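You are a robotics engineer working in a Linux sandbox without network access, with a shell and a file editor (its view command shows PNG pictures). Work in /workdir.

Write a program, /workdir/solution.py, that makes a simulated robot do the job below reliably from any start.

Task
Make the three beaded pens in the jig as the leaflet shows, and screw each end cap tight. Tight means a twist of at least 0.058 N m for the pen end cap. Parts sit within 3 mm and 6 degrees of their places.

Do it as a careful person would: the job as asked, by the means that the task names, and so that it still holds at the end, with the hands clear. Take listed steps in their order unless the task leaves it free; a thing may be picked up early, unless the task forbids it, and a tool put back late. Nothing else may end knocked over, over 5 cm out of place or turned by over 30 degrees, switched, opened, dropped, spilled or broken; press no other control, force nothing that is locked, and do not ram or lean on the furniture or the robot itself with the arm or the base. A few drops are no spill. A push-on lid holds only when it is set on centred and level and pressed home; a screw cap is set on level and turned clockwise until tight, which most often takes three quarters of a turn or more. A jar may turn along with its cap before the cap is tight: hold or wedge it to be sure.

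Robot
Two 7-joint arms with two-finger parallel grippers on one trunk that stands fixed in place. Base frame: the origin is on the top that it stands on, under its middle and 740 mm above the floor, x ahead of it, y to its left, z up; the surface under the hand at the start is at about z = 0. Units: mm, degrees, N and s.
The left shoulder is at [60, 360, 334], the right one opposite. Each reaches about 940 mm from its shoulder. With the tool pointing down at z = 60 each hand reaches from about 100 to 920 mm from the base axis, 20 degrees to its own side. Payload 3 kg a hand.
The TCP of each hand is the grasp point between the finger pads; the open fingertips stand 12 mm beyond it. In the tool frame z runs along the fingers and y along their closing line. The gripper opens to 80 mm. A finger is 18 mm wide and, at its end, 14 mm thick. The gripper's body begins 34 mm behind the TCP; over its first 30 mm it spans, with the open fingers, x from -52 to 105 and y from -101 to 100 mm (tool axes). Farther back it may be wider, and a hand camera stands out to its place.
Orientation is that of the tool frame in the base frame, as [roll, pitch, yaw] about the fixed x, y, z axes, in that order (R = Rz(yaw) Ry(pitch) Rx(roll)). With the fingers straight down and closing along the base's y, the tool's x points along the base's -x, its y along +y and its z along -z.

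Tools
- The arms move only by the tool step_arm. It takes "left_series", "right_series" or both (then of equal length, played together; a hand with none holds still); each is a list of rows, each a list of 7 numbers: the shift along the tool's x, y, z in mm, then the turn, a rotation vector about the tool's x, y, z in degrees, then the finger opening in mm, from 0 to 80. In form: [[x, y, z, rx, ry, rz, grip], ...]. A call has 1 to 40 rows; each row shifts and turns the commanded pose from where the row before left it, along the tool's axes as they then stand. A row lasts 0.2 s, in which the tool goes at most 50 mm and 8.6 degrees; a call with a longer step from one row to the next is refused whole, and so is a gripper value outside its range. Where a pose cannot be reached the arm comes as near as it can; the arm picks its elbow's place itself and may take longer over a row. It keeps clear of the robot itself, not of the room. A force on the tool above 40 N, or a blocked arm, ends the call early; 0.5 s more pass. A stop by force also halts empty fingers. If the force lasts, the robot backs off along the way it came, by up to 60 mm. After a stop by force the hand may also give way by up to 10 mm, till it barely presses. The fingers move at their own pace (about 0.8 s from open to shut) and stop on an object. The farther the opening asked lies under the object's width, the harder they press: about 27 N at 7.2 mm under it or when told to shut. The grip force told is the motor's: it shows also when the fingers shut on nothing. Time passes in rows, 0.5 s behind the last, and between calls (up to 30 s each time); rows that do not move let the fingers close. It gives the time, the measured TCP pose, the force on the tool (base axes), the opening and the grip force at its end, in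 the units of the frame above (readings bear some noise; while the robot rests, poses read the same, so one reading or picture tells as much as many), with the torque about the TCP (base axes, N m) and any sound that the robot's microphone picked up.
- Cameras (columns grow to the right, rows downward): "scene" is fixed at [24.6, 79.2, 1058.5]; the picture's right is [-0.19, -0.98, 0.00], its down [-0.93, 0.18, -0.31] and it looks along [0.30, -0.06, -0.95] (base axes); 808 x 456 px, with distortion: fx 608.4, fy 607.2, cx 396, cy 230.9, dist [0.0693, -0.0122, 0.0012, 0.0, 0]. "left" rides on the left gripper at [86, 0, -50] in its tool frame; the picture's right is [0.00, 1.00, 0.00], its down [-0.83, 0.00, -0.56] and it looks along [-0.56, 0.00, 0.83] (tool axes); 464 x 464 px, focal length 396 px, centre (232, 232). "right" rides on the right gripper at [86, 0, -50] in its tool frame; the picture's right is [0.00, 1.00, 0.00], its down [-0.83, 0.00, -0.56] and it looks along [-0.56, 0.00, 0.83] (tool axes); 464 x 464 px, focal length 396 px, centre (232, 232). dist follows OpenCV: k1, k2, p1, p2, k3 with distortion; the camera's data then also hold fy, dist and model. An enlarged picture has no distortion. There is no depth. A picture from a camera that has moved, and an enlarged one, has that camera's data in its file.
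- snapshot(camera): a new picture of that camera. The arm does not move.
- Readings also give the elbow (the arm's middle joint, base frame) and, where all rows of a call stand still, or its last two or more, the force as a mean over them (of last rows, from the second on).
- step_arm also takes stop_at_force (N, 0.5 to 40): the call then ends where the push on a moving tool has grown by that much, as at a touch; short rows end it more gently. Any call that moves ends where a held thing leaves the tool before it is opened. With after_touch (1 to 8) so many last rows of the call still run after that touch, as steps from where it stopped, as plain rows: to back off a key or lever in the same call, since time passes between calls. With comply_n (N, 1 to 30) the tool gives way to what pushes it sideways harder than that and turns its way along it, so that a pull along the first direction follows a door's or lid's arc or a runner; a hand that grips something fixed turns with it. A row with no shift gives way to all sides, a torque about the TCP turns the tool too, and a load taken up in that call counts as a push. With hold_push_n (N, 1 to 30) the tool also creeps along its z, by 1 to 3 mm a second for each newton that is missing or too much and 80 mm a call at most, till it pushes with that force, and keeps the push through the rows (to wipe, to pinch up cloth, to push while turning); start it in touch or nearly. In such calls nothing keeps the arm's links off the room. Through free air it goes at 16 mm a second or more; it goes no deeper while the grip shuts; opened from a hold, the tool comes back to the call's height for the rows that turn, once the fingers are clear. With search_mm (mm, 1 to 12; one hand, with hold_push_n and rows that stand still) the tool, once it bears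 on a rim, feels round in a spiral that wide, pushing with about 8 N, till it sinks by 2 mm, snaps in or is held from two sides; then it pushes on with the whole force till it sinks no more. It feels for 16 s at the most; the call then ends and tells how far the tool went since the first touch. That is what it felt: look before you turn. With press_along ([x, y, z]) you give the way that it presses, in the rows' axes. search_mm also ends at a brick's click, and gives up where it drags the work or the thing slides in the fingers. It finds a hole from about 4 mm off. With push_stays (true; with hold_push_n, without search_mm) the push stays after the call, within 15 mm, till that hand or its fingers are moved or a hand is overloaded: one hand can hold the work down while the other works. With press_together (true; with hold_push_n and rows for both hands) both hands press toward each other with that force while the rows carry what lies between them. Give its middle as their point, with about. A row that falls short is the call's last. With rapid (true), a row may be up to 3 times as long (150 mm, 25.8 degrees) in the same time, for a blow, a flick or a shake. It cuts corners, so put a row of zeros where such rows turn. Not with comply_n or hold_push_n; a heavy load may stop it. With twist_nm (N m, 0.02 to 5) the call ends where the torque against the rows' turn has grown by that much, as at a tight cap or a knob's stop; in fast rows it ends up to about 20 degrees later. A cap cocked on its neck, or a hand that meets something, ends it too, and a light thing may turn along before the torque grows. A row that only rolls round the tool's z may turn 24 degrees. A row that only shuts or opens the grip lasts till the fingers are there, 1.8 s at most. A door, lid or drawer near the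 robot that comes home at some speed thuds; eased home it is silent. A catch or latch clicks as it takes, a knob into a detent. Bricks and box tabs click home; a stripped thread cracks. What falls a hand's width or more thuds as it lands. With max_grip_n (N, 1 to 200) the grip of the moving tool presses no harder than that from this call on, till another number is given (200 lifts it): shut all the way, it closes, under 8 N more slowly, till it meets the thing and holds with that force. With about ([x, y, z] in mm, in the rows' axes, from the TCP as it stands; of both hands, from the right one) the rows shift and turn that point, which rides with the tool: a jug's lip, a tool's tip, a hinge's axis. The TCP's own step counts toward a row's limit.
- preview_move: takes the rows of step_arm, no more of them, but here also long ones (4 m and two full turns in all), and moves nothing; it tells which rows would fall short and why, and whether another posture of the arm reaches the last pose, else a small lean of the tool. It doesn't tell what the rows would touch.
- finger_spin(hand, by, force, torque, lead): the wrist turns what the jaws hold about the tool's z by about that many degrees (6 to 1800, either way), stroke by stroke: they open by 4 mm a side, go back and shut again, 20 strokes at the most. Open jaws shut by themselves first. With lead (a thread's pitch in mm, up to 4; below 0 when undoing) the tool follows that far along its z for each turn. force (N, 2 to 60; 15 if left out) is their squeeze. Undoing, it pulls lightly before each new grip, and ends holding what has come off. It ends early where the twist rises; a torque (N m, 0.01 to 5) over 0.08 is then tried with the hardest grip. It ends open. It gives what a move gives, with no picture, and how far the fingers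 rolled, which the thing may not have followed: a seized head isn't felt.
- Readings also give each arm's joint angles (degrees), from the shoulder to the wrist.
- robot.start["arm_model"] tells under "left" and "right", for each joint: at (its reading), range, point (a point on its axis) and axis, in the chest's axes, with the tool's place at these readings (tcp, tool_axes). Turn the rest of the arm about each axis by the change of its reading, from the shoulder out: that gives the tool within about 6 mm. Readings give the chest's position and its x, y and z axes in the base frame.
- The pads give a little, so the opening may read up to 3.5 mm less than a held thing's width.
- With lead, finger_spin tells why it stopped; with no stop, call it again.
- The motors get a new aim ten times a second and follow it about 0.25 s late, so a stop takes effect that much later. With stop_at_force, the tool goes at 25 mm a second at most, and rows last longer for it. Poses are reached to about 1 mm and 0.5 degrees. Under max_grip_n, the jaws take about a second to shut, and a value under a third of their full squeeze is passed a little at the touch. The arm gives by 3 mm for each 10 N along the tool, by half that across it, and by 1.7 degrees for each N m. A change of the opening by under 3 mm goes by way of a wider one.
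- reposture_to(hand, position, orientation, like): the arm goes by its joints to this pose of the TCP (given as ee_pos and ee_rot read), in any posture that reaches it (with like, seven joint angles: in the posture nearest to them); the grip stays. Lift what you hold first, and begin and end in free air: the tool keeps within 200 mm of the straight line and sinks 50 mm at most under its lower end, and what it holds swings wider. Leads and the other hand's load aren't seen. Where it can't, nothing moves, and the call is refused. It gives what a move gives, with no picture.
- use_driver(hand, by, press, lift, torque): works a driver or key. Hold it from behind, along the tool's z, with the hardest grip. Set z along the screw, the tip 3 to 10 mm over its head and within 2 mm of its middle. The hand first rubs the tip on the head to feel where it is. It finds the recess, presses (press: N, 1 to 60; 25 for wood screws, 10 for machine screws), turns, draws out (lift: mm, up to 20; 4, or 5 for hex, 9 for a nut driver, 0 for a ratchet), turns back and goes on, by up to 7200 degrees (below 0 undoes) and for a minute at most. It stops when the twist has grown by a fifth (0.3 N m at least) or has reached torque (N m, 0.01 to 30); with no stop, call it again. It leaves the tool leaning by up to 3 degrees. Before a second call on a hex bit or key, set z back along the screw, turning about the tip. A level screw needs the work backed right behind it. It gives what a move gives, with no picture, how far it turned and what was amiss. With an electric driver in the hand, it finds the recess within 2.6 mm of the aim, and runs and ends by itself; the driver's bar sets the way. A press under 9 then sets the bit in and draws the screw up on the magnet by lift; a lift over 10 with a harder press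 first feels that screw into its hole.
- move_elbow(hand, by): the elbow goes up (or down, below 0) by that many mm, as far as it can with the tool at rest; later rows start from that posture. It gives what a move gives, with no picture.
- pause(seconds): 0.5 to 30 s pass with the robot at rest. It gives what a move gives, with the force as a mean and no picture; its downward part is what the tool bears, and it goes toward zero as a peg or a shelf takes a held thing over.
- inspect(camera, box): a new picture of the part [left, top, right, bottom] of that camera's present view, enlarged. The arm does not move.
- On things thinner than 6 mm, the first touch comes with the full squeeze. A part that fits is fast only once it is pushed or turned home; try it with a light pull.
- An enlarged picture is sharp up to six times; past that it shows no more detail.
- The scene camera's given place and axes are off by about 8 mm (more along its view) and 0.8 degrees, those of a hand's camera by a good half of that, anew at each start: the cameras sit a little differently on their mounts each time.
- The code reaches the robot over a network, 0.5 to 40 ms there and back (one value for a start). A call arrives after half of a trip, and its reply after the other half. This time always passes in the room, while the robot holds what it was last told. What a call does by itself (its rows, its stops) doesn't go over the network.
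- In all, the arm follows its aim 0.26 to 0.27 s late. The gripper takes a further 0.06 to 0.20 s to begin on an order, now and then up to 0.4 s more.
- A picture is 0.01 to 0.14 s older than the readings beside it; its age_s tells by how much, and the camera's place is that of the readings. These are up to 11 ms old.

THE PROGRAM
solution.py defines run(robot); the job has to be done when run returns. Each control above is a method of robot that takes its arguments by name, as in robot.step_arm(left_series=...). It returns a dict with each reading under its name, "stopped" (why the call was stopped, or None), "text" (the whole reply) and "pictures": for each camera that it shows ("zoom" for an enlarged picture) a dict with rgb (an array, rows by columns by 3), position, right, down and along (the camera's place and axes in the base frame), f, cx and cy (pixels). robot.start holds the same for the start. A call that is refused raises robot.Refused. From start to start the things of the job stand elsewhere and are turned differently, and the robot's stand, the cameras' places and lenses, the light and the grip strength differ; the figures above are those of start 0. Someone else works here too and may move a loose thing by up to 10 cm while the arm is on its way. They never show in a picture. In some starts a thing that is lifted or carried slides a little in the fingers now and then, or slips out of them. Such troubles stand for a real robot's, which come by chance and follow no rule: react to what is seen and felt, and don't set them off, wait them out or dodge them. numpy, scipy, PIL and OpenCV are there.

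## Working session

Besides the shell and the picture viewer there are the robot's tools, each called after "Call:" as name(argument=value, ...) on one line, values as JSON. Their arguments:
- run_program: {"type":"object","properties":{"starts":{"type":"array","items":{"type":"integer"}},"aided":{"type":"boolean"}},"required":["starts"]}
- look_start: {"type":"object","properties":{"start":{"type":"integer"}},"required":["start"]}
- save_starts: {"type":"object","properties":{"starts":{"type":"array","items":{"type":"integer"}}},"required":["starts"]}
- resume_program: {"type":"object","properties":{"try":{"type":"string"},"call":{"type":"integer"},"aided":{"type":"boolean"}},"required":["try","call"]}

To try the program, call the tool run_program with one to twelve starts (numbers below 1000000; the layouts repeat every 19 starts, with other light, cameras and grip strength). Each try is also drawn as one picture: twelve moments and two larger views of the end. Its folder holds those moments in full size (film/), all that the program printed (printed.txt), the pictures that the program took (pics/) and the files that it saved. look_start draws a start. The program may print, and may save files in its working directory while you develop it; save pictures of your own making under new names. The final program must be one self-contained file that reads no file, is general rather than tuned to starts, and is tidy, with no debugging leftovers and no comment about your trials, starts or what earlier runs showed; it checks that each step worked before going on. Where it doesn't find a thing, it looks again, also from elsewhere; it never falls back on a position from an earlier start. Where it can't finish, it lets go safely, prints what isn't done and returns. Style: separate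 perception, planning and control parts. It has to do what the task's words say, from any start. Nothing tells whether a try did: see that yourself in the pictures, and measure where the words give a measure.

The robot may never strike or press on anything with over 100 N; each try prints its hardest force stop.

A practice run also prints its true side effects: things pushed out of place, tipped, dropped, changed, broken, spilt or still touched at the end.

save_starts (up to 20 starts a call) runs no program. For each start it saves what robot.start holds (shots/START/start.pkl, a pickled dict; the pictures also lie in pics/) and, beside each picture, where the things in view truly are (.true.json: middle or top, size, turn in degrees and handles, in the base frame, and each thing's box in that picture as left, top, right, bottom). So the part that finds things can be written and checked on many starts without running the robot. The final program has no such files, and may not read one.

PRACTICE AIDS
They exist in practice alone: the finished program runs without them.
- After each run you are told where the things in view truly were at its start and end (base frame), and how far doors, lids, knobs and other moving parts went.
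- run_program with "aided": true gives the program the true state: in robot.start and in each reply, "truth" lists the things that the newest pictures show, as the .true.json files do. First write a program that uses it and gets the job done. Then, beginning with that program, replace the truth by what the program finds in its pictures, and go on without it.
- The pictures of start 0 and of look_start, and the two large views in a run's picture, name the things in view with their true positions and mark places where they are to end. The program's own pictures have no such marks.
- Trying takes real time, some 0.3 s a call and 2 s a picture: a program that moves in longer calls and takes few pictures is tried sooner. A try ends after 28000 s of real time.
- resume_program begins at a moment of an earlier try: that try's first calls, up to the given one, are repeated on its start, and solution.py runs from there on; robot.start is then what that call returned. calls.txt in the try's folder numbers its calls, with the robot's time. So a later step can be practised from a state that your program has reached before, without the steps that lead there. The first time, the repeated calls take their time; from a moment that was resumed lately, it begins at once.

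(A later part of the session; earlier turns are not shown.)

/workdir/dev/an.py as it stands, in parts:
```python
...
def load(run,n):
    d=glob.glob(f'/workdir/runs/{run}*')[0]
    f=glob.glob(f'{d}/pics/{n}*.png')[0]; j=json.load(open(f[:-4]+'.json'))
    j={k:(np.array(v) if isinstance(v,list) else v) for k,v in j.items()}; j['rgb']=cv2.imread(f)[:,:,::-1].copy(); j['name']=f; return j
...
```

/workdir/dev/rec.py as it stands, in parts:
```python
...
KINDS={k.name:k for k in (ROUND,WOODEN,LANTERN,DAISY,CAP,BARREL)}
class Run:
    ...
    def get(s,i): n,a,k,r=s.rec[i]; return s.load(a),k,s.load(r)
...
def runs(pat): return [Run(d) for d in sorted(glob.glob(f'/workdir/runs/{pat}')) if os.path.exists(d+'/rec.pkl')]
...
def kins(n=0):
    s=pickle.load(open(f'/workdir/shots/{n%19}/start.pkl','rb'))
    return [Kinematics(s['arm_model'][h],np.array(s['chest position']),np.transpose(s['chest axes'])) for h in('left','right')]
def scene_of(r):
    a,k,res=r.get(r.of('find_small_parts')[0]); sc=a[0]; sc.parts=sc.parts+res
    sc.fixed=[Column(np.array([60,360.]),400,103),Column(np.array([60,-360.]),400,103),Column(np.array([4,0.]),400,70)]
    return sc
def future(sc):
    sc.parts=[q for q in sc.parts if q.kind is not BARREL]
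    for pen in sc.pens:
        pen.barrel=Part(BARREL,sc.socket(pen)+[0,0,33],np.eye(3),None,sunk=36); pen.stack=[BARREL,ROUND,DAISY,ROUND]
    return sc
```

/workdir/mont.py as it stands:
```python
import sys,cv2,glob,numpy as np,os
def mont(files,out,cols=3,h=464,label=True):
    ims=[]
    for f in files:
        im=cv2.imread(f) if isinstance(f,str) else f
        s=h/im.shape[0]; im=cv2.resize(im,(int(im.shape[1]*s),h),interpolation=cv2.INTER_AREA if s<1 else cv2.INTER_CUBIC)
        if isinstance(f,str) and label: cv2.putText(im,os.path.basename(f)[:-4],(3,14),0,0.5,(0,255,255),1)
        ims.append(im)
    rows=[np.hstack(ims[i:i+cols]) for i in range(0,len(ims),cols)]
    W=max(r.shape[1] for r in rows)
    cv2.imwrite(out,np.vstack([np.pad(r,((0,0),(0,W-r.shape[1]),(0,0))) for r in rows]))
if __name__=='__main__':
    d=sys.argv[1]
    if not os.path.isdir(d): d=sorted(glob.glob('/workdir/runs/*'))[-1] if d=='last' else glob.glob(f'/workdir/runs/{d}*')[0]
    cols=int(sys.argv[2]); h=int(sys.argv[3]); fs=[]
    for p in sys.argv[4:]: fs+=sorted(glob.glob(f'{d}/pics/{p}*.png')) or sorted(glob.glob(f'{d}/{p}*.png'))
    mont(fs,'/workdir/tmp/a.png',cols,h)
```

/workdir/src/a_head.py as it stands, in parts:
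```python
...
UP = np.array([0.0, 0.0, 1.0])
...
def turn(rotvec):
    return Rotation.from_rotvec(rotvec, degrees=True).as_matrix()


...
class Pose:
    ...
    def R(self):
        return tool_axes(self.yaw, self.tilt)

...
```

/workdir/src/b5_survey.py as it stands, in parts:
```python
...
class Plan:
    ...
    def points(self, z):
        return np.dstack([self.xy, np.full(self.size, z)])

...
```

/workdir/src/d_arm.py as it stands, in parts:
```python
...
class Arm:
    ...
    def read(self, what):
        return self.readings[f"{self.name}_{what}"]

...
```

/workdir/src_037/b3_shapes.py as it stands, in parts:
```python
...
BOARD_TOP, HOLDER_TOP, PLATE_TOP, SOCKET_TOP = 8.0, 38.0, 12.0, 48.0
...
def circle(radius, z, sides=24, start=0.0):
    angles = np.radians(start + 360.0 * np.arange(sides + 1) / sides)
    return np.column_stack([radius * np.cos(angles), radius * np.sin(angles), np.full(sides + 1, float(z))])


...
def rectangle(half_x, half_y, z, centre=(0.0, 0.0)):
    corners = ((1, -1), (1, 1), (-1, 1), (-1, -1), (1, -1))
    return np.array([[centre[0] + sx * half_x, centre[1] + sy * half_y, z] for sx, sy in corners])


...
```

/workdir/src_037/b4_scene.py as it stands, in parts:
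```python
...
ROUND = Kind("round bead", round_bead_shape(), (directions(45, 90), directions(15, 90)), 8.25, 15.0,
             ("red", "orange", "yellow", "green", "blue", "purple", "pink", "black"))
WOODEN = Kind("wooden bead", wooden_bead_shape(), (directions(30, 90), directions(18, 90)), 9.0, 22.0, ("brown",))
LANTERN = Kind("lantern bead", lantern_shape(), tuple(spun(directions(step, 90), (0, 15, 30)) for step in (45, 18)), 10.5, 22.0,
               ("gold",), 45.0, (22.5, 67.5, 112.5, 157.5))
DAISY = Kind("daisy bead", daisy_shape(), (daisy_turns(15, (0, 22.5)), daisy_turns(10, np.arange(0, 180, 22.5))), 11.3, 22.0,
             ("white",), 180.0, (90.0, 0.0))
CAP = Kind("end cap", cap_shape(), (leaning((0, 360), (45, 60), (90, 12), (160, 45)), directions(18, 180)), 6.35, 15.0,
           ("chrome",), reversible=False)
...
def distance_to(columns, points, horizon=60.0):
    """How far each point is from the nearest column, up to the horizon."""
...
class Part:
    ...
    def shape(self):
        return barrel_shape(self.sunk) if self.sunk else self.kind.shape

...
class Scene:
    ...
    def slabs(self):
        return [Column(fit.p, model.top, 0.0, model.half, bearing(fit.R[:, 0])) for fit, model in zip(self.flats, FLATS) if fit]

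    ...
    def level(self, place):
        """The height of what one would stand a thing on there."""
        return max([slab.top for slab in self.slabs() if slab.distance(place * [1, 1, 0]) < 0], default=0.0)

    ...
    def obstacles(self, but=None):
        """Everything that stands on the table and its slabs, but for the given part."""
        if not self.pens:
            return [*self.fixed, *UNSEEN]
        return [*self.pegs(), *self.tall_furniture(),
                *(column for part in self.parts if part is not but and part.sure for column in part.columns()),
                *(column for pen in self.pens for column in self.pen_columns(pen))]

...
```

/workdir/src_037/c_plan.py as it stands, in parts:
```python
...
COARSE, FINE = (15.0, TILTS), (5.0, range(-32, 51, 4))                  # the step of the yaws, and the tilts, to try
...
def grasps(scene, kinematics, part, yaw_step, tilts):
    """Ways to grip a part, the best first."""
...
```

```bash
cd /workdir && cat src/b5_survey.py; cat dev/rec.py; cat dev/ed.py; ls dev tmp | head -120
```

```text
# ======================================================================================
# Perception: finding things on the table
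# ======================================================================================

class Plan:
    """A grid over the work area, onto which views are laid out flat."""

    def __init__(self, cell, low=(40.0, -660.0), high=(660.0, 660.0)):
        self.cell, self.low = cell, np.array(low)
        self.xy = np.dstack(np.meshgrid(*(np.arange(a, b, cell) for a, b in zip(low, high))))
        self.size = self.xy.shape[:2]

    @staticmethod
    def under(view, z, cell):
        """A grid over what a view shows of the table."""
        corners = view.on_level(np.array(view.rgb.shape[1::-1]) * [[0, 0], [0, 1], [1, 0], [1, 1]], z)[:, :2]
        return Plan(cell, np.maximum(corners.min(0), [-200, -750]), np.minimum(corners.max(0), [800, 750]))

    def points(self, z):
        return np.dstack([self.xy, np.full(self.size, z)])

    def edges(self, view, z, faint=2.0):
        """The view's edge field as it would lie on a level, and the cells that it shows."""
        pixels, shown = view.project(self.points(z)), view.shows(self.points(z))
        blur = 0.4 * self.cell * view.f / (view.eye[2] - z)
        flat = sample(cv2.GaussianBlur(view.rgb, (0, 0), blur), pixels, cv2.BORDER_REPLICATE)
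        return edge_field(*sharp_gradients(flat, shown=shown), faint) * shown, shown


def match_flat(shape, plan, field_, yaws):
    """Lays the shape's lines on an edge field at each yaw. Returns the best place and turn."""
    size = [cv2.getOptimalDFTSize(n + 50) for n in plan.size]
    spectrum, best = fft.fft2(field_.astype(np.complex64), size), (-np.inf, None, None)
    for yaw in yaws:
        R = turn(yaw * UP)
        cells, along = np.round(shape.lines.at @ R.T / plan.cell).astype(int), shape.lines.along @ R.T
        stamp = np.zeros(size, np.complex64)
        np.add.at(stamp, (cells[:, 1], cells[:, 0]), -(along[:, 0] + 1j * along[:, 1]) ** 2)
        score = fft.ifft2(spectrum * fft.fft2(stamp).conj()).real[:plan.size[0], :plan.size[1]]
        cell = np.unravel_index(score.argmax(), plan.size)
        best = max(best, (score[cell], np.append(plan.xy[cell], 0.0), R), key=lambda entry: entry[0])
    return best[1:]


def find_flat(models, views):
    """Finds flat things in views from above."""
    plan = Plan(2.0)
    fields, shown = zip(*(plan.edges(view, BOARD_TOP) for view in views))
    field_ = sum(fields) / np.maximum(np.sum(shown, 0), 1)
    field_ = ndimage.gaussian_filter(field_.real, 0.8) + 1j * ndimage.gaussian_filter(field_.imag, 0.8)
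    fits = []
    for model in models:
        p, R = match_flat(model.shape, plan, field_, model.yaws)
        patches = [Patch(view, p, 150) for view in sorted(views, key=lambda view: np.linalg.norm(view.eye - p))[:4]]
        fits.append(refine(model.shape, patches, p, R, spread=(5, 5, 0, 0, 0, 5), reaches=(3, 2, 1.2, 0.8, 0.5, 0.5)))
        field_ = field_ * (np.abs((plan.points(0) - p) @ R)[..., :2] > np.add(model.half, 3)).any(-1)
    return fits


def is_gone(model, fit, views):
    """Whether the views clearly miss a flat thing's edges where they were."""
    now = judge(model.shape, [Patch(view, fit.p, 150) for view in views], fit.p, fit.R, reach=1.2)
    return now.support < 0.25 and now.evidence < -10


def find_leaflet(spots, views):
    """Finds the leaflet's face among the spots, then its sides in the views."""
    spots = spots[(np.abs(spots - [500, 0, 145]) < [300, 600, 120]).all(1)]
    best = (0, 0.0, 0.0)
    for yaw in np.arange(-60, 60, 0.5):
        feet = np.sort(spots @ heading(yaw) - spots[:, 2] / LEAFLET_SLOPE)
        counts = np.searchsorted(feet, feet + 3.0) - np.arange(len(feet))
        best = max(best, (counts.max(), yaw, feet[counts.argmax()] + 1.5)) if len(feet) else best
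    count, yaw, foot = best
    if count < 30:
        return None
    R, shape = turn(yaw * UP), leaflet_shape()
    x, y, z = (spots @ R).T
    low, high = np.percentile(y[np.abs(x - z / LEAFLET_SLOPE - foot) < 2], [2, 98])
    patches = [Patch(view, R @ [foot + 60, (low + high) / 2, 100], 500) for view in views]
    middles = np.arange(min(high - LEAFLET_HALF, (low + high) / 2) - 5, max(low + LEAFLET_HALF, (low + high) / 2) + 10, 5.0)
    starts = [(R @ [foot, middle, 0], R) for middle in middles]
    return best_fit(shape, patches, starts, spread=(2, 5, 0, 0, 0, 0.5), frame=R, reaches=(3, 1.5, 0.8))


def read_labels(jig, views):
    """The jig's three places, each with its label's colour."""
    hsv = [colour_at([view for view in views if view.shows(at)], at, 5.0) for at in jig.p + LABELS_AT @ jig.R.T]
    misfits = [[min(colour_misfit(x, name), 4.0) if name != "black" else 2.0 for name in BARREL.colours] for x in hsv]
    return [Pen(BARREL.colours[j], i) for i, j in zip(*optimize.linear_sum_assignment(misfits))]


def round_spots(scene, view, level=12.0):
    """Places where the view shows a small closed outline, and how clearly."""
    plan = Plan.under(view, level, 0.9)
    field_, shown = plan.edges(view, level, faint=5.0)
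    x, y = np.meshgrid(*2 * [plan.cell * np.arange(-17, 18)])
    scores = []
    for radius in (5.0, 6.5, 8.3, 10.0, 11.5):
        band = np.exp(-0.5 * ((np.hypot(x, y) - radius) / (0.12 * radius)) ** 2)
        wanted = np.exp(2j * np.arctan2(y, x)) * band / band.sum()
        scores.append(sum(cv2.filter2D(take(field_).astype(np.float32), -1, take(wanted)) for take in (np.real, np.imag)))
    score = np.max(scores, 0)
    peaks = (score == ndimage.maximum_filter(score, 13)) & (score > 0.22) & shown
    screens, pegs, spots = scene.screens(), scene.pegs(), []
    for clear, small, place in zip(score[peaks], np.argmax(scores, 0)[peaks] < 2, plan.points(level)[peaks]):
        if in_sight(screens, view.eye, place, 2.0) and not (small and distance_to(pegs, place) < 1.5):
            spots.append((clear, view.on_level(view.project(place), scene.level(place) + level)))
    return spots


def identify(views, place, shifts, spread_z, finely):
    """The small part that the views show near a place, if any."""
    patches = [Patch(view, place, 14 + np.abs(shifts).max()) for view in views]
    hsv, best = colour_at(views, place, 6.0), (0.0, None)
    for kind in (ROUND, WOODEN, LANTERN, CAP, DAISY):
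        if min(colour_misfit(hsv, name) for name in kind.colours) < 3.0:
            starts = search(kind.shape, patches, place, kind.turns[finely], shifts, 4)
            fit = best_fit(kind.shape, patches, starts, spread=(5, 5, spread_z, 30, 30, 30))
            part = Part(kind, fit.p, fit.R, colour_at(views, fit.p, 0.7 * kind.radius), fit.support)
            worth = fit.evidence - 3 * min(colour_misfit(part.hsv, name) for name in kind.colours) ** 2
            best = max(best, (worth, part if fit.support > 0.4 else None), key=lambda entry: entry[0])
    return best[1]


def clear_views(scene, views, place, count):
    """The nearest views in which nothing stands before a place."""
    screens = scene.screens()
    views = [view for view in views if view.shows(place + circle(9, 0, 6)).all() and in_sight(screens, view.eye, place)]
    return sorted(views, key=lambda view: np.linalg.norm(view.eye - place))[:count]


def find_small_parts(scene, views, wanted, most):
    """Looks at the clearest spots of the views, at the places that are wanted."""
    spots, tried, parts = [spot for view in views for spot in round_spots(scene, view)], [], []
    for _, place in sorted(spots, key=lambda spot: -spot[0]):
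        if len(tried) < most and wanted(place) and all(np.linalg.norm(place - other) > 8 for other in tried) \
                and all(np.linalg.norm((place - part.p)[:2]) > part.kind.radius + 2 for part in parts):
            tried.append(place)
            place = np.append(place[:2], scene.level(place) + 9.0)
            seeing = clear_views(scene, views, place, 2)
            parts += filter(None, [identify(seeing, place, shift_grid(9.0, 1.0, [-3.0, 0.0, 3.0]), 2.5, False)] if seeing else [])
    parts.sort(key=lambda part: -part.support)
    return [part for i, part in enumerate(parts)
            if all(np.linalg.norm((part.p - other.p)[:2]) > 0.6 * (part.kind.radius + other.kind.radius) for other in parts[:i])]


def measure_part(part, views):
    """What close views show at a part's place."""
    found = identify(views, part.p, shift_grid(6.0, 0.7, np.arange(-3.0, 4.0, 1.5)), 4.0, True)
    return found and stood_up(found)


def stood_up(part):
    """A part that is nearly upright stands exactly so."""
    return replace(part, R=turn_onto(part.axis, UP * np.sign(part.axis[2])) @ part.R) if part.lean < 6 else part


def find_hole(daisy, views):
    """A daisy's hole runs through one of four pairs of petals. Returns the daisy turned to the
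    likeliest of them, and whether the views clearly show a hole there."""
    findings = []
    for roll in (0, 45, 90, 135):
        turned, dark, seen = replace(daisy, R=daisy.R @ turn([0, roll, 0])), 0.02, 0.2
        for view, end in product(views, (1, -1)):
            spots = turned.p + [[x, y, 10.9 * end] for y in (-3.5, -0.8, 0.8, 3.5) for x in (-0.5, 0.5)] @ turned.R.T
            facing = end * turned.axis @ unit(view.eye - turned.p)
            if facing > 0.35 and view.shows(spots).all():
                shades = sample(view.rgb, view.project(spots)).reshape(4, -1).mean(1)
                dark, seen = dark + facing * (1 - shades[1:3].mean() / max(shades[[0, 3]].min(), 1.0)), seen + facing
        findings.append((dark / seen, turned))
    darkness, likeliest = max(findings, key=lambda finding: finding[0])
    return stood_up(likeliest), darkness > 0.22


def measure_barrel(views, foot, yaw, sunk, beaded=0.0, capped=False, lean=2.4):
    """The barrel that stands in a hole with its foot at that place."""
    shape, pivot = barrel_shape(sunk, beaded, capped), foot + sunk / 2 * UP
    patches = [Patch(view, foot + (sunk / 2 + BARREL_HALF + 10) * UP, 55) for view in views]
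    turns = [turn(tilt) @ turn(yaw * UP) for tilt in shift_grid(lean, 0.6, [0.0])]
    starts = [(pivot + (BARREL_HALF - sunk / 2) * R[:, 2], R) for R in turns]
    starts.sort(key=lambda start: -judge(shape, patches, *start, reach=0.7).evidence)
    fit = best_fit(shape, patches, starts[:4], spread=(2, 2, 1, 2, 2, 8))
    starts = [(fit.p, R) for R in spun([fit.R], range(-28, 30, 4))]
    starts.sort(key=lambda start: -judge(shape, patches, *start, reach=0.3).evidence)
    fit = best_fit(shape, patches, starts[:3], spread=(1, 1, 1, 1, 1, 4), reaches=(0.35, 0.25, 0.2, 0.2))
    if capped:
        starts = [(fit.p, R) for R in spun([fit.R], range(-10, 11, 2))]
        fit = best_fit(shape, patches, starts, spread=(1, 1, 1, 1, 1, 4), reaches=(0.25, 0.2, 0.2))
    return Part(BARREL, fit.p, fit.R, colour_at(views, fit.p - 14 * fit.R[:, 2], 3.0), fit.support, sunk)


def find_barrels(views, holes):
    """The barrels that stand in these holes."""
    found = []
    for foot, yaw, depth in holes:
        seeing = [view for view in views if view.shows(foot + [[0, 0, 30], [0, 0, 85]]).all()]
        seeing.sort(key=lambda view: abs(angle_between(view.eye - foot - 60 * UP, UP) - 30))
        found += [measure_barrel(seeing[:3], foot, yaw, depth, lean=1.2)] if seeing else []
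    return [part for part in found if part.support > 0.25]


def strangeness(view, colour):
    """For each pixel how far it is from a colour."""
    return np.minimum(colour_misfit(cv2.cvtColor(view.rgb / np.float32(255), cv2.COLOR_RGB2HSV), colour), 3.0).astype(np.float32)


def streaks(view, strange):
    """Where a view shows a streak of a colour, as long and as wide as a barrel's body: how
    clearly, its middle and its direction."""
    plan = Plan.under(view, 10.0, 1.5)
    points, (x, y) = plan.points(10.0), np.meshgrid(*2 * [plan.cell * np.arange(-22, 23)])
    flat = np.where(view.shows(points), sample(strange, view.project(points)), np.float32(3.0))
    yaws, scores = np.arange(0.0, 180.0, 5.0), []
    for c, s, _ in heading(yaws):
        long, aside = np.abs(c * x + s * y) < 30, np.abs(c * y - s * x)
        body, flanks = long & (aside < 4.5), long & (np.abs(aside - 11) < 2.5)
        scores.append(cv2.filter2D(flat, -1, flanks / flanks.sum() - body / body.sum()))
    score = np.max(scores, 0)
    peaks = (score == ndimage.maximum_filter(score, 21)) & (score > 0.7)
    return list(zip(score[peaks], points[peaks], heading(yaws[np.argmax(scores, 0)[peaks]])))


def measure_fallen(views, poses, reaches=(2.0, 1.4, 1.0, 0.7, 0.5, 0.35)):
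    """The barrel that lies or leans at about one of these poses."""
    shape, patches = BARREL.shape, [Patch(view, poses[0][0], 90) for view in views]
    fit = best_fit(shape, patches, poses, spread=(5, 5, 8, 8, 8, 8), reaches=reaches)
    for shifts, rolls in ((np.arange(-9.0, 9.1, 0.6), [0]), ([0.0], range(-28, 30, 4))):
        starts = [(fit.p + shift * fit.R[:, 2], R) for shift in shifts for R in spun([fit.R], rolls)]
        starts.sort(key=lambda start: -judge(shape, patches, *start, reach=0.35).evidence)
        fit = best_fit(shape, patches, starts[:3], spread=(1, 1, 1, 1, 1, 4), frame=fit.R, reaches=(0.5, 0.35, 0.25, 0.2))
    return Part(BARREL, fit.p, fit.R, colour_at(views, fit.p - BODY_BELOW * fit.R[:, 2], 4.0), fit.support)


def find_fallen(views, colour, taken):
    """The barrel of that colour which lies or leans somewhere, away from the places that are taken."""
    strange, found = {view: strangeness(view, colour) for view in views}, []
    seen = sorted(((*streak, view) for view in views for streak in streaks(view, strange[view])), key=lambda streak: -streak[0])
    along = np.array([-40, -28, -20, -10, 0, 10, 20, 28, 40])[:, None]
    on_body = np.where(np.abs(along[:, 0]) < 30, 1.0, -1.0) / 7
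    for _, place, direction, first in seen[:8]:
        sight, rises = unit(first.eye - place), np.radians(np.arange(-72.0, 73.0, 4.0))[:, None]
        middles = place + np.array([(z - 10) / sight[2] * sight + shift * direction
                                    for z in np.arange(6.0, 75.0, 3.0) for shift in range(-9, 10, 3)])
        axes = unit(direction + np.tan(rises) * sight)
        points = middles[:, None, None] + along * axes[:, None]
        seeing = [view for view in views if view.shows(place + along * direction).all()]
        seeing = sorted(seeing, key=lambda view: np.linalg.norm(view.eye - place))[:3]
        cost = np.abs(axes[:, 2]) / 4 + middles[:, 2:] / 300 + 9.0 * (middles[:, 2:] - 40 * np.abs(axes[:, 2]) < 0)
        for view in seeing:
            blurred = cv2.GaussianBlur(strange[view], (0, 0), 3.0 * view.f / view.depth(place))
            cost = cost + sample(blurred, view.project(points), cv2.BORDER_REPLICATE) @ on_body / len(seeing)
        i, j = np.unravel_index(cost.argmin(), cost.shape)
        poses = [(middles[i] + BODY_BELOW * way, turn_onto(UP, way)) for way in (axes[j], -axes[j])]
        found += [measure_fallen(seeing, poses)] if seeing else []
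    found = [part for part in found if part.support > 0.3 and colour_misfit(part.hsv, colour) < 3.0 and part.p[2] > -10
             and all(np.linalg.norm(part.p - place) > 25 for place in taken)]
    return sorted(found, key=lambda part: -part.support)[:1]


def measure_socket(views, place, jig_R):
    """Where the views show the mouth of the socket that should be at a place."""
    shape, R = socket_shape(), jig_R @ turn(90 * UP)
    patches = [Patch(view, place - 10 * UP, 28) for view in views]
    starts = search(shape, patches, place, spun([R], (-3, 0, 3)), shift_grid(5.0, 0.5, [0.0]), 2)
    return best_fit(shape, patches, starts, spread=(3, 3, 0.5, 0, 0, 3))


def measure_again(part, view):
    """Where one more view shows a part that may have shifted a little on the table."""
    patches = [Patch(view, part.p, 0.5 * part.kind.length + 10)]
    fit = refine(part.shape, patches, part.p, part.R, spread=(0.7, 0.7, 0.1, 0.3, 0.3, 1))
    return replace(part, p=fit.p, R=fit.R, support=fit.support)


def slides_of(gripped, view):
    """How a held part may have moved between the pads: its swings about them, the places to
    look round, the shifts from these, and how freely it may be fitted along the tool's x."""
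    if gripped.kind is not BARREL:
        sight = unit((gripped.p - CAMERA_AT) * [1, 0, 1]) @ view.tool_R.T
        across = cross(sight, view.tool_R[:, 1])
        return np.arange(-24.0, 25.0, 6.0), np.outer(range(-8, 9, 4), sight), np.outer(np.arange(-10.0, 10.1, 0.5), across), 3.0
    upright = gripped.carried(view.tool_p, view.tool_R).lean < 10
    swings, drops = (np.arange(-6.0, 6.1, 0.6), range(0, 40, 5)) if upright else (np.arange(-90.0, 90.1, 0.9), range(0, 10, 5))
    return swings, -np.outer(drops, UP), np.outer(np.arange(-2.5, 2.6, 0.5), UP), 0.05


def measure_load(gripped, view):
    """Where a view of the hand's own camera shows the part that it holds (tool frame): where
    it was gripped, unless it clearly has slid between the pads or swung about them."""
    kind, part = gripped.kind, gripped.carried(view.tool_p, view.tool_R)
    spare = max(kind.length / 2 - kind.radius, 0.0)
    pivot = np.clip(-gripped.p @ gripped.axis, -spare, spare) * UP
    shape, patches, at = kind.shape.about(pivot), [Patch(view, part.p, 0.7 * kind.length + 14)], part.p + part.R @ pivot
    about_x, about_z = (3, 0.4) if kind is BARREL and abs(gripped.axis[0]) > 0.7 else (1, 3)
    kept = refine(shape, patches, at, part.R, spread=(0.05, 0.5, 2.0, about_x, 0.5, about_z), frame=view.tool_R)
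    swings, slides, shifts, along_x = slides_of(gripped, view)
    if kind is BARREL:      # its heavy body does not swing up
        swings = [swing for swing in swings if (turn([0, swing, 0]) - np.eye(3))[2] @ gripped.axis * (BODY_BELOW + pivot[2]) < 2.0]
    turns = [turn(swing * view.tool_R[:, 1]) @ part.R for swing in swings]
    starts = [start for slide in slides for start in search(shape, patches, at + slide, turns, shifts, 2)]
    slid = best_fit(shape, patches, starts, spread=(along_x, 0.5, 2.0, about_x, 4, about_z), frame=view.tool_R)
    fit = slid if slid.evidence > kept.evidence + 7 + (0.2 if kind is BARREL else 1.0) * abs(kept.evidence) else kept
    return replace(gripped, p=fit.p - fit.R @ pivot, R=fit.R, support=fit.support).seen_from(view.tool_p, view.tool_R)


def measure_seat(kind, barrel, seat, views, turns, highest):
    """Where on a barrel's rod the views show a part of that kind: at its seat, or up to so far above."""
    patches = [Patch(view, barrel.p + (seat + 4) * barrel.axis, 26) for view in views]
    shifts = np.vstack([rise * barrel.axis + shift_grid(1.5, 0.5, [0.0]) for rise in np.arange(-2.0, highest, 0.7)])
    starts = search(kind.shape, patches, barrel.p + seat * barrel.axis, turns, shifts, 3)
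    return best_fit(kind.shape, patches, starts, spread=(0.7, 0.7, 3, 2, 2, 8))

import os; os.environ['OMP_NUM_THREADS']='1'; os.environ['OPENBLAS_NUM_THREADS']='1'
import sys,time,glob,pickle; sys.path.insert(0,'/workdir')
from mont import mont
exec(''.join(open(f).read() for f in sorted(glob.glob('/workdir/src/[abc]*.py'))))
np.set_printoptions(precision=2, suppress=True, linewidth=200)
KINDS={k.name:k for k in (ROUND,WOODEN,LANTERN,DAISY,CAP,BARREL)}
class Run:
    def __init__(s,d):
        s.dir=d if os.path.isdir(d) else glob.glob(f'/workdir/runs/{d}')[0]
        s.rec=pickle.load(open(s.dir+'/rec.pkl','rb'))
        s.files=[f for f in sorted(glob.glob(s.dir+'/pics/*.png'),key=lambda f:int(os.path.basename(f).split('_')[0])) if not os.path.basename(f).startswith('000_')]
    def rgb(s,i): return cv2.imread(s.files[i-1])[:,:,::-1].copy()
    def load(s,x):
        if isinstance(x,(list,tuple)): return [s.load(y) for y in x]
        if not isinstance(x,dict): return x
        if 'view' in x:
            v=View.__new__(View); i=x['view']; v.rgb=s.rgb(i)
            if x['size']>v.rgb.shape[0]: v.rgb=stitch({'rgb':s.rgb(i-1)},[{'rgb':s.rgb(i+k)} for k in range(4)])['rgb']
            v.camera=Camera(); vars(v.camera).update(x['cam']); v.opening,v.f,v.centre,v.nominal,v.truth=x['opening'],x['f'],x['centre'],x['nominal'],x['truth']; v.file=s.files[i-1]; v.place(); return v
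        if 'part' in x: return Part(KINDS[x['part']],x['p'],x['R'],x['hsv'],x['support'],x.get('sunk',0.0))
        if 'fit' in x: return Fit(x['p'],x['R'],x['support'])
        if 'kind' in x: return KINDS[x['kind']]
        if 'pen' in x: return Pen(x['pen'],x['index'],s.load(x['stack']),s.load(x['barrel']))
        if 'camera' in x: c=Camera(); vars(c).update(x['camera']); return c
        if 'scene' in x: return Scene([Column(np.array([60,360.]),400,72,(0,23)),Column(np.array([60,-360.]),400,72,(0,23)),Column(np.array([4,0.]),400,50)],**{k:s.load(v) for k,v in x['scene'].items()})
        return x
    def get(s,i): n,a,k,r=s.rec[i]; return s.load(a),k,s.load(r)
    def of(s,name): return [i for i,r in enumerate(s.rec) if r[0]==name]
def runs(pat): return [Run(d) for d in sorted(glob.glob(f'/workdir/runs/{pat}')) if os.path.exists(d+'/rec.pkl')]
def draw(shape,view,p,R,reach,size=464,centre=None,dots=True):
    centre=p if centre is None else centre
    patch=Patch(view,centre,reach); s=size/(2*reach/patch.mm_per_px); c=patch.project(centre)
    M=np.array([[s,0,size/2-s*c[0]],[0,s,size/2-s*c[1]]]); im=cv2.warpAffine(patch.rgb[:,:,::-1].copy(),M,(size,size),flags=cv2.INTER_CUBIC)
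    at,px,nr,w=patch.edges_of(shape,p,R)
    if len(at) and dots:
        o,wo=patch.nearest_edges(px,nr,0.22)
        for q,x in zip((px-c)*s+size/2,wo): cv2.circle(im,(int(q[0]*16),int(q[1]*16)),12,(0,int(255*x),int(255*(1-x))),-1,cv2.LINE_AA,4)
    return im
def truth_near(view,p,word=''):
    T=[t for t in view.truth if word in t['name'] and not any(w in t['name'] for w in('board','leaflet','jig'))]
    return min(T,key=lambda t:np.linalg.norm(np.array(t['centre'])-p)) if T else None
def kins(n=0):
    s=pickle.load(open(f'/workdir/shots/{n%19}/start.pkl','rb'))
    return [Kinematics(s['arm_model'][h],np.array(s['chest position']),np.transpose(s['chest axes'])) for h in('left','right')]
def scene_of(r):
    a,k,res=r.get(r.of('find_small_parts')[0]); sc=a[0]; sc.parts=sc.parts+res
    sc.fixed=[Column(np.array([60,360.]),400,103),Column(np.array([60,-360.]),400,103),Column(np.array([4,0.]),400,70)]
    return sc
def future(sc):
    sc.parts=[q for q in sc.parts if q.kind is not BARREL]
    for pen in sc.pens:
        pen.barrel=Part(BARREL,sc.socket(pen)+[0,0,33],np.eye(3),None,sunk=36); pen.stack=[BARREL,ROUND,DAISY,ROUND]
    return sc
def sub(f,a,b,n=1):
    import glob
    f=glob.glob(f'/workdir/src/{f}*.py')[0]
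    s=open(f).read(); assert a in s,(f,a); open(f,'w').write(s.replace(a,b) if n==0 else s.replace(a,b,n))
def redef(f,start,new):
    """replace the def/class that begins with `start` (with its indentation) by new text"""
    import glob,re
    f=glob.glob(f'/workdir/src/{f}*.py')[0]
    L=open(f).read().split('\n'); hits=[i for i,l in enumerate(L) if l.lstrip().startswith(start)]; assert len(hits)==1,(f,start,hits)
    i=hits[0]; ind=len(L[i])-len(L[i].lstrip()); j=i+1
    while j<len(L) and (not L[j].strip() or len(L[j])-len(L[j].lstrip())>ind): j+=1
    while not L[j-1].strip(): j-=1
    if not new.strip():
        while j<len(L) and not L[j].strip(): j+=1
        L[i:j]=[]
    else: L[i:j]=new.strip('\n').split('\n')
    open(f,'w').write('\n'.join(L))
dev:
an.py
ba.py
ba2.py
base.py
by.py
cal.py
col.py
col2.py
d1.py
d2.py
ds.py
e1.py
e10.py
e11.py
e2.py
e3.py
e4.py
e5.py
e6.py
e7.py
e8.py
e9.py
ed.py
f1.py
f2.py
f3.py
f4.py
f5.py
fb0.py
fb1.py
fb2.py
fb3.py
fit1.py
hook.py
k1.py
k2.py
k3.py
kin.py
lib.py
mkparts.py
ml.py
ml1.py
p1.py
p2.py
p3.py
parts_view.py
rc1.py
rc2.py
rec.py
rel.py
rel2.py
rel3.py
rel4.py
s1.py
t1.py
tune.py
tw.py
x0.py
xp1.py
xp2.py
xp3.py
xp4.py

tmp:
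a.png
a.txt
b.png
b.txt
ba.pkl
bview.png
bview.py
byaw.py
byaw2.py
byaw3.py
byaw4.py
cal.pkl
cand.pkl
cap.png
col.pkl
e.py
e1.py
e2.py
e3.py
e31.py
e32.py
e33.py
e34.py
e4.py
ed1.py
ed2.py
ed3.py
ed4.py
ed5.py
end1.png
endviews.py
fallen.pkl
fb0.png
fit_cap.pkl
fit_daisy.pkl
fit_lantern.pkl
fit_round.pkl
fit_wooden.pkl
foot.png
lant.png
lantern.png
m0.png
m1.png
m2.png
m3.png
ml0.pkl
ml1.pkl
o.txt
o0
o1
o2
o2.txt
parts0.pkl
parts10.pkl
parts11.pkl
```

```bash
cd /workdir && cat src/d_arm.py; cat build.py
```

```text
# ======================================================================================
# Control
# ======================================================================================

class Arm:
    """One arm: keeps its commanded pose, turns paths into rows and takes its pictures."""
    ROW_MM, ROW_DEG, ROLL_DEG, CALL_ROWS = 42.0, 8.0, 16.0, 40

    def __init__(self, robot, name, readings):
        self.robot, self.name, self.readings, self.side = robot, name, readings, 1.0 if name == "left" else -1.0
        self.kinematics = Kinematics(readings["arm_model"][name], np.array(readings["chest position"]),
                                     np.transpose(readings["chest axes"]))
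        self.camera, self.focal, self.drifts = Camera(), readings["pictures"][name]["f"], []
        self.opening, self.gripped_width, self.stopped = self.width, 0.0, ""
        self.load = self.gripped = None     # the part in the fingers, as it lies now and as it was gripped (tool frame)
        self.note_drift(readings["pictures"][name])
        self.resync()

    def read(self, what):
        return self.readings[f"{self.name}_{what}"]

    def call(self, control, **arguments):
        try:
            reply = getattr(self.robot, control)(**arguments)
        except self.robot.Refused as refusal:
            raise Setback(f"the robot refused: {refusal}") from None
        self.readings.update({key: value for key, value in reply.items() if key.startswith(("left_", "right_"))})
        self.stopped = reply.get("stopped") or ""
        return reply

    @property
    def offset(self):
        """From the arm's readings to the common frame."""
        return np.median(self.drifts[-25:], 0) + self.camera.arm_offset

    @property
    def p(self):
        return self.read("ee_pos") + self.offset

    @property
    def R(self):
        return Rotation.from_euler("xyz", self.read("ee_rot"), degrees=True).as_matrix()

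    @property
    def pose(self):
        R, about = self.R, self.kinematics.azimuth(self.p) - self.kinematics.sense * self.read("joint angles")[6]
        return Pose(self.p, about + wrap(bearing(R[:, 1]) - 90 - about), float(np.degrees(np.arctan2(R[2, 0], -R[2, 2]))))

    @property
    def aim(self):
        return self.commanded.shifted(self.offset)

    @property
    def width(self):
        return self.read("grip_width")

    def resync(self):
        self.commanded, self.commanded_R = self.pose.shifted(-self.offset), self.R

    def rows(self, poses, opening):
        p, R, rows = self.aim.p, self.commanded_R, []
        for pose in poses:
            rows.append([*map(float, R.T @ (pose.p - p)), *map(float, rotvec_of(R.T @ pose.R)), float(opening)])
            p, R = pose.p, pose.R
        return rows

    def steps_along(self, path, row_mm):
        """Poses one row apart along the path, easing in at its start and out at its end."""
        def rows_between(a, b):
            length, angle = np.linalg.norm(b.p - a.p), np.hypot(b.yaw - a.yaw, b.tilt - a.tilt)
            rolling = length < 1e-6 and a.tilt == b.tilt == 0
            return max(length / row_mm, angle / (self.ROLL_DEG if rolling else self.ROW_DEG), 1e-6)

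        marks = np.cumsum([0.0] + [rows_between(a, b) for a, b in zip(path, path[1:])])
        done, speed, poses = 0.0, 0.25, []
        while done < marks[-1] - 1e-4:
            left = marks[-1] - done
            speed = min(1.0, 2 * speed, left if left * row_mm < 4 else 0.6 * left)
            done += speed
            i = min(int(np.searchsorted(marks, done)), len(path) - 1) - 1
            poses.append(path[i].toward(path[i + 1], (done - marks[i]) / (marks[i + 1] - marks[i])))
        return poses

    def play(self, poses, opening=None, **options):
        """Goes through the poses, a row each. Returns whether the last was reached."""
        self.opening = min(self.opening if opening is None else opening, 80.0)
        for first in range(0, len(poses), self.CALL_ROWS):
            part = poses[first:first + self.CALL_ROWS]
            reply = self.call("step_arm", **{f"{self.name}_series": self.rows(part, self.opening)}, **options)
            stopped = self.stopped or any("out of reach" in key for key in reply)
            if stopped:
                self.resync()
            else:
                self.commanded, self.commanded_R = part[-1].shifted(-self.offset), part[-1].R
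            if self.load and self.width < max(self.gripped_width - 3.5, 0.8):
                self.load = None
                raise Setback("it slipped out of the fingers")
            if stopped:
                return False
        return True

    def move(self, *legs, opening=None, row_mm=ROW_MM):
        """Goes along each leg (a list of poses) in turn and comes to rest."""
        poses = [self.aim]
        for leg in legs:
            poses += self.steps_along([poses[-1], *leg], row_mm)
        if not self.play(poses[1:] + [legs[-1][-1]], opening):
            raise Setback("the arm was stopped on its way") if self.stopped else OutOfReach("the arm does not reach there")

    def can_follow(self, poses, then=()):
        poses = [*poses[:-1:1 + len(poses) // (self.CALL_ROWS - 1 - len(then))], poses[-1], *then]
        try:
            return "fall short" not in self.robot.preview_move(**{f"{self.name}_series": self.rows(poses, self.opening)})["text"]
        except self.robot.Refused:
            return False

    def rise(self, dz, row_mm=20.0):
        """Goes straight up, as far as it can."""
        with suppress(OutOfReach):
            self.move([self.aim.raised(dz)], row_mm=row_mm)

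    def settle(self, pose, within=0.3):
        """Brings the tool's reading, not only its aim, to a pose."""
        for _ in range(5):
            miss = pose.p - self.p
            if np.linalg.norm(miss * [1, 1, 0.5]) < within:
                break
            self.play([self.aim.shifted(0.8 * miss)] * 2)

    def feel(self, shift, force, row_mm):
        """Moves gently, the last bit most of all. Returns whether it got there untouched."""
        length = np.linalg.norm(shift)
        left = np.append(np.arange(3.0, length, row_mm)[::-1], [2.0, 1.0, 0.0])
        poses = [self.aim.shifted(shift * (1 - rest / max(length, 1e-6))) for rest in left[left <= length]]
        return self.play(poses, stop_at_force=force)

    def reach_down(self, shift):
        """Lowers the open fingers round a part, and keeps them just off what it stands on."""
        goal = self.p + shift
        if not self.feel(shift, 5.0, 4.0):
            if self.p[2] > goal[2] + 2.5:
                raise Setback("the fingers met something")
            self.rise(1.0)

    def grip(self, force):
        self.play([self.aim] * 3, 0.0, max_grip_n=force)
        self.gripped_width = self.width

    def release(self, opening):
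        self.load = None
        self.play([self.aim] * 2, opening)

    def roll_about(self, point, angle):
        """Turns about the upright through a point of the tool frame; below 0 is clockwise."""
        aim, count = self.aim, int(np.ceil(abs(angle) / 7))
        self.play([Pose.putting(point, aim.p + aim.R @ point, aim.yaw + angle * (i + 1) / count, aim.tilt) for i in range(count)])

    def spin(self, angle, force, torque, lead):
        """Screws down what lies between the fingers. Returns whether the twist rose."""
        self.call("finger_spin", hand=self.name, by=angle, force=force, torque=torque, lead=lead)
        self.resync()
        self.opening = self.width
        return "twist" in self.stopped

    @property
    def swivelled(self):
        """Whether the elbow has wandered far to a side."""
        return abs(self.read("joint angles")[2]) > 50

    def straighten(self, pose):
        """Takes an untilted pose in free air with the elbow up."""
        self.call("reposture_to", hand=self.name, position=pose.p.tolist(), orientation=[180.0, 0.0, wrap(pose.yaw + 180.0)],
                  like=self.kinematics.solve([pose])[1][0].tolist())
        self.resync()

    def wrench(self, angle, twist):
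        """Turns what it grips clockwise, by that angle at the most. Returns whether it met that twist."""
        rows = [[0.0, 0.0, 0.0, 0.0, 0.0, angle / 10, 0.0]] * 10
        self.call("step_arm", **{f"{self.name}_series": rows}, twist_nm=twist)
        self.resync()
        return "twist" in self.stopped or "torque" in self.stopped

    def burden(self):
        """The weight that the hand bears."""
        return -self.call("pause", seconds=0.5)[f"{self.name}_mean force"][2]

    def note_drift(self, picture):
        self.drifts.append(np.subtract(picture["position"], self.read("ee_pos") + self.R @ CAMERA_AT))

    def picture(self, box=None):
        if box is None:
            picture = self.call("snapshot", camera=self.name)["pictures"][self.name]
        else:
            picture = self.call("inspect", camera=self.name, box=[int(side) for side in box])["pictures"]["zoom"]
        self.note_drift(picture)
        return picture

    def view(self):
        return View(self.picture(), self.camera, self.width)

    def fine_views(self):
        """The whole picture, and the same twice as fine."""
        whole = self.picture()
        half = len(whole["rgb"]) // 2
        quarters = [self.picture([x, y, x + half, y + half]) for y, x in product((0, half), repeat=2)]
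        return View(whole, self.camera, self.width), View(stitch(whole, quarters), self.camera, self.width)

    def faces(self, place):
        """Whether a place lies well within the camera's picture."""
        local = (place - self.p - self.R @ CAMERA_AT) @ self.R @ CAMERA_AXES
        return np.abs(local[:2]).max() < 0.5 * local[2]

    def close_view(self, *places, reach):
        """An enlarged view of some places and what lies within reach of them."""
        size, axes = len(self.readings["pictures"][self.name]["rgb"]), self.R @ CAMERA_AXES
        local = (np.array(places) - self.p - self.R @ CAMERA_AT - axes @ self.camera.error[:3]) @ axes @ turn(self.camera.error[3:])
        scales = self.focal / np.maximum(local[:, 2:], 20.0)
        pixels, margins = size / 2 + scales * local[:, :2], scales * reach
        low, high = (pixels - margins).min(0), (pixels + margins).max(0)
        half = int(np.clip((high - low).max() / 2, size / 12, size / 2))
        middle = np.clip(np.round((low + high) / 2), half, size - half)
        return View(self.picture([*(middle - half), *(middle + half)]), self.camera, self.width)
"""python3 build.py [dev]  -> solution.py"""
import glob,sys
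s=''.join(open(f).read() for f in sorted(glob.glob('/workdir/src/*.py')))
for extra in sys.argv[1:]: s+='\n\n'+open(f'/workdir/dev/{extra}.py').read()
compile(s,'solution.py','exec'); open('/workdir/solution.py','w').write(s); print(len(s.splitlines()),'lines')
```

```bash
cd /workdir && nproc && cat > dev/cover.py <<'EOF'
"""python3 dev/cover.py N : share of dropped parts for which no grasp is planned"""
exec(open('/workdir/dev/rec.py').read())
from multiprocessing import Pool
import copy
R_=runs('036_*')+runs('034_*')
SC=[]
for r in R_:
    try: SC.append((int(r.dir.split('start')[-1]),future(scene_of(r))))
    except Exception as e: pass
def resting(kind,rng):
    yaw=turn(rng.uniform(0,360)*UP)
    if kind is ROUND: return Rotation.random(random_state=rng.integers(1<<30)).as_matrix() if rng.random()<.7 else np.eye(3)
    if kind is WOODEN: return yaw@turn([90,0,0]) if rng.random()<.8 else yaw
    if kind is LANTERN: return yaw@turn([rng.choice([90,90,90,52,0]),0,0])@turn(22.5*UP)
    if kind is DAISY: return yaw@turn([90,0,0]) if rng.random()<.8 else yaw@turn([0,22.5,0])
    if kind is CAP: return yaw@turn([90,0,0]) if rng.random()<.8 else yaw
def case(i):
    rng=np.random.default_rng(i); n,sc=SC[i%len(SC)]; sc=copy.copy(sc); K=kins(n)
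    kind=[ROUND,WOODEN,LANTERN,DAISY,CAP][(i//len(SC))%5]
    sc.parts=[q for q in sc.parts if rng.random()<.5]
    for _ in range(200):
        zone=rng.choice(['peg','jig','near jig','barrel'],p=[.45,.25,.2,.1])
        fit,half={'peg':(sc.peg_board,(100,120)),'jig':(sc.jig,(95,42)),'near jig':(sc.jig,(135,82)),'barrel':(sc.barrel_board,(100,100))}[zone]
        p=fit.p+fit.R@[rng.uniform(-1,1)*half[0],rng.uniform(-1,1)*half[1],0]; R=resting(kind,rng)
        if zone=='near jig' and sc.level(p)==PLATE_TOP: continue
        pts=kind.shape.points@R.T; p[2]=sc.level(p)-pts[:,2].min()
        if distance_to(sc.obstacles()+sc.slabs(),p+pts*0.98).min()>-0.1 and distance_to(sc.obstacles(),p[None]).min()>4: break
    part=Part(kind,p,R,None,0.8); sc.parts.append(part)
    t=time.time(); got=None
    for j,how in enumerate(HOW):
        for k in K:
            got=got or next(grasps(sc,k,part,*how),None)
        if got: break
    return dict(i=i,n=n,kind=kind.name,zone=zone,ok=bool(got),how=j,p=p,local=(p-fit.p)@fit.R,lean=part.lean,t=time.time()-t,R=R,parts=[(q.kind.name,q.p,q.R,q.support) for q in sc.parts])
HOW=globals().get('SEARCHES',(COARSE,FINE))
if __name__=='__main__':
    with Pool(os.cpu_count()) as P: res=P.map(case,range(int(sys.argv[1])),4)
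    pickle.dump(res,open('/workdir/tmp/cover.pkl','wb'))
    print(len(SC),'scenes; worst time',max(r['t'] for r in res))
    for kind in KINDS:
        print(kind,*[f"{z}: {sum(not r['ok'] for r in res if r['kind']==kind and r['zone']==z)}/{sum(1 for r in res if r['kind']==kind and r['zone']==z)}" for z in ('peg','jig','near jig','barrel')],sep='   ')
EOF
time python3 dev/cover.py 600
```

```text
2
22 scenes; worst time 17.191822290420532
round bead   peg: 0/74   jig: 18/31   near jig: 2/13   barrel: 0/14
wooden bead   peg: 0/70   jig: 15/28   near jig: 2/19   barrel: 0/15
lantern bead   peg: 10/59   jig: 21/32   near jig: 7/16   barrel: 2/9
daisy bead   peg: 8/63   jig: 12/19   near jig: 5/12   barrel: 1/16
end cap   peg: 0/48   jig: 11/22   near jig: 3/19   barrel: 0/21
barrel   peg: 0/0   jig: 0/0   near jig: 0/0   barrel: 0/0
real	4m57.783s
user	9m6.417s
sys	0m1.830s
```

```bash
cd /workdir && for d in runs/03[1-7]_start*; do echo "== $(basename $d): $(grep -E 'slipped|no way|Not done|not seen|no longer on|did not get|would not|cannot|met some|no place' $d/printed.txt | cut -c1-110 | uniq -c | sed 's/^ *//' | tr '\n' '|')"; done | grep -v ': $'; ls -d runs/03[1-7]_start* | wc -l
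python3 - <<'EOF'
import pickle,numpy as np
np.set_printoptions(precision=0,suppress=True)
res=pickle.load(open('/workdir/tmp/cover.pkl','rb'))
for r in res:
    if not r['ok'] and r['zone']!='jig': print(r['i'],r['n']%19,r['kind'],r['zone'],r['p'],r['local'],round(r['lean']))
EOF
```

```text
== 031_start101: 1 green round bead: it slipped out of the fingers|
== 031_start108: 1 blue round bead: it slipped out of the fingers|10 chrome end cap: no way to grip it was found|1 chrome end cap: it is not seen on its pen|12 chrome end cap: no way to grip it was found|1 Not done: the chrome end cap is not on the black pen|
== 031_start111: 1 red round bead: the fingers did not get it|
== 031_start98: 1 chrome end cap: it slipped out of the fingers|
== 031_start99: 1 purple round bead: as it is held, it cannot be put on|
== 033_start109: 1 blue round bead: the fingers met something|
== 034_start116: 1 Not done: the orange round bead is not on the teal pen; the brown wooden bead is not on the teal pen; the blue|
== 034_start118: 1 purple round bead: as it is held, it cannot be put on|
== 034_start120: 1 chrome end cap: it is not seen on its pen|
== 034_start128: 1 white daisy bead: it slipped out of the fingers|1 white daisy bead: it would not go on|
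== 035_start133: 1 red round bead: it slipped out of the fingers|
== 035_start140: 1 purple round bead: it slipped out of the fingers|1 chrome end cap: it is not seen on its pen|
== 036_start146: 1 chrome end cap: the fingers met something|
== 037_start155: 1 gold lantern bead: it slipped out of the fingers|11 gold lantern bead: no way to grip it was found|1 Not done: the gold lantern bead is not on the black pen; the purple round bead is not on the black pen; the ch|
== 037_start165: 1 chrome end cap: no way to grip it was found|
== 037_start166: 1 pink round bead: it slipped out of the fingers|
71
53 17 lantern bead near jig [ 368. -197.   10.] [107.  34.  10.] 90
54 0 lantern bead near jig [ 288. -110.   10.] [120. -48.  10.] 90
61 7 lantern bead peg [353.  51.  18.] [  68. -115.   18.] 52
63 9 lantern bead peg [336. 113.  18.] [   1. -101.   18.] 90
77 1 daisy bead near jig [390. 139.   5.] [-92.  62.   5.] 90
87 14 daisy bead peg [276. 271.  13.] [-60.  56.  13.] 90
110 11 round bead near jig [387. -31.   8.] [-8. 52.  8.] 86
155 14 lantern bead peg [366. 133.  18.] [ 30. -83.  18.] 90
163 17 lantern bead near jig [392.  -6.  10.] [-84.  58.  10.] 90
164 0 lantern bead peg [426. 226.  18.] [ 91. -39.  18.] 52
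170 6 lantern bead peg [248. 282.  18.] [-72.  76.  18.] 52
172 8 lantern bead near jig [353. -51.  10.] [-25. -68.  10.] 90
174 11 lantern bead near jig [277.  39.  10.] [-79. -58.  10.] 90
183 15 daisy bead peg [350. 366.  13.] [16. 52. 13.] 90
185 17 daisy bead peg [377. 180.  13.] [42. 15. 13.] 90
190 4 daisy bead peg [254. 329.  13.] [-78.  -5.  13.] 90
243 14 wooden bead near jig [349. -15.   9.] [-47. -58.   9.] 90
275 1 lantern bead peg [379. 412.  18.] [46. 74. 18.] 90
287 14 daisy bead near jig [328. -11.   5.] [-27. -63.   5.] 90
289 11 daisy bead near jig [ 312. -152.    5.] [112. -22.   5.] 90
299 3 daisy bead barrel [ 328. -189.   13.] [43. 85. 13.] 90
300 4 daisy bead near jig [215. 106.   5.] [39. 62.  5.] 90
303 7 daisy bead peg [238. 273.  13.] [-47. 107.  13.] 90
347 7 round bead near jig [361. -89.   8.] [ 0. 76.  8.] 69
373 14 wooden bead near jig [ 256. -135.   11.] [57. 53. 11.] 0
376 5 lantern bead near jig [416.  24.  11.] [-15.  80.  11.] 0
379 13 lantern bead near jig [400. -43.  10.] [-47.  64.  10.] 90
380 14 lantern bead peg [316. 171.  18.] [-19. -44.  18.] 52
395 14 lantern bead barrel [ 342. -219.   18.] [ 6. 56. 18.] 90
397 14 daisy bead peg [309. 185.  13.] [-27. -30.  13.] 90
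404 16 daisy bead peg [317.  39.  13.] [-18. -76.  13.] 90
422 12 end cap near jig [122.  -6.   6.] [-120.  -46.    6.] 90
425 15 end cap near jig [298. -44.   6.] [103. -36.   6.] 90
437 9 end cap near jig [89.  9.  6.] [124.  55.   6.] 90
484 11 lantern bead peg [403. 107.  18.] [  69. -109.   18.] 52
498 4 lantern bead barrel [ 350. -261.   18.] [ 15. -86.  18.] 90
499 5 lantern bead peg [425. 183.  18.] [ 90. -83.  18.] 90
512 14 daisy bead near jig [ 273. -135.    5.] [39. 55.  5.] 90
513 15 daisy bead peg [419. 234.  13.] [ 84. -80.  13.] 90
596 5 lantern bead peg [412. 154.  18.] [  76. -109.   18.] 90
```

```bash
cd /workdir && cat > tmp/plotcov.py <<'EOF'
import pickle,numpy as np,cv2
res=pickle.load(open('/workdir/tmp/cover.pkl','rb'))
im=np.full((720,1160,3),255,np.uint8); s=4
f=lambda u,v:(int(580+s*u),int(360-s*v))
cv2.rectangle(im,f(-95,42.5),f(95,-42.5),(0,0,0),1)
for u in(-60,0,60): cv2.circle(im,f(u,8),12*s,(0,160,200),-1)
for r in res:
    if 'jig' in r['zone']:
        cv2.putText(im,r['kind'][0].upper(),tuple(np.add(f(*r['local'][:2]),(-5,5))),0,0.55,(0,150,0) if r['ok'] else (0,0,255),2)
cv2.imwrite('/workdir/tmp/cov.png',im)
EOF
python3 tmp/plotcov.py
```

```text
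(no output)
```

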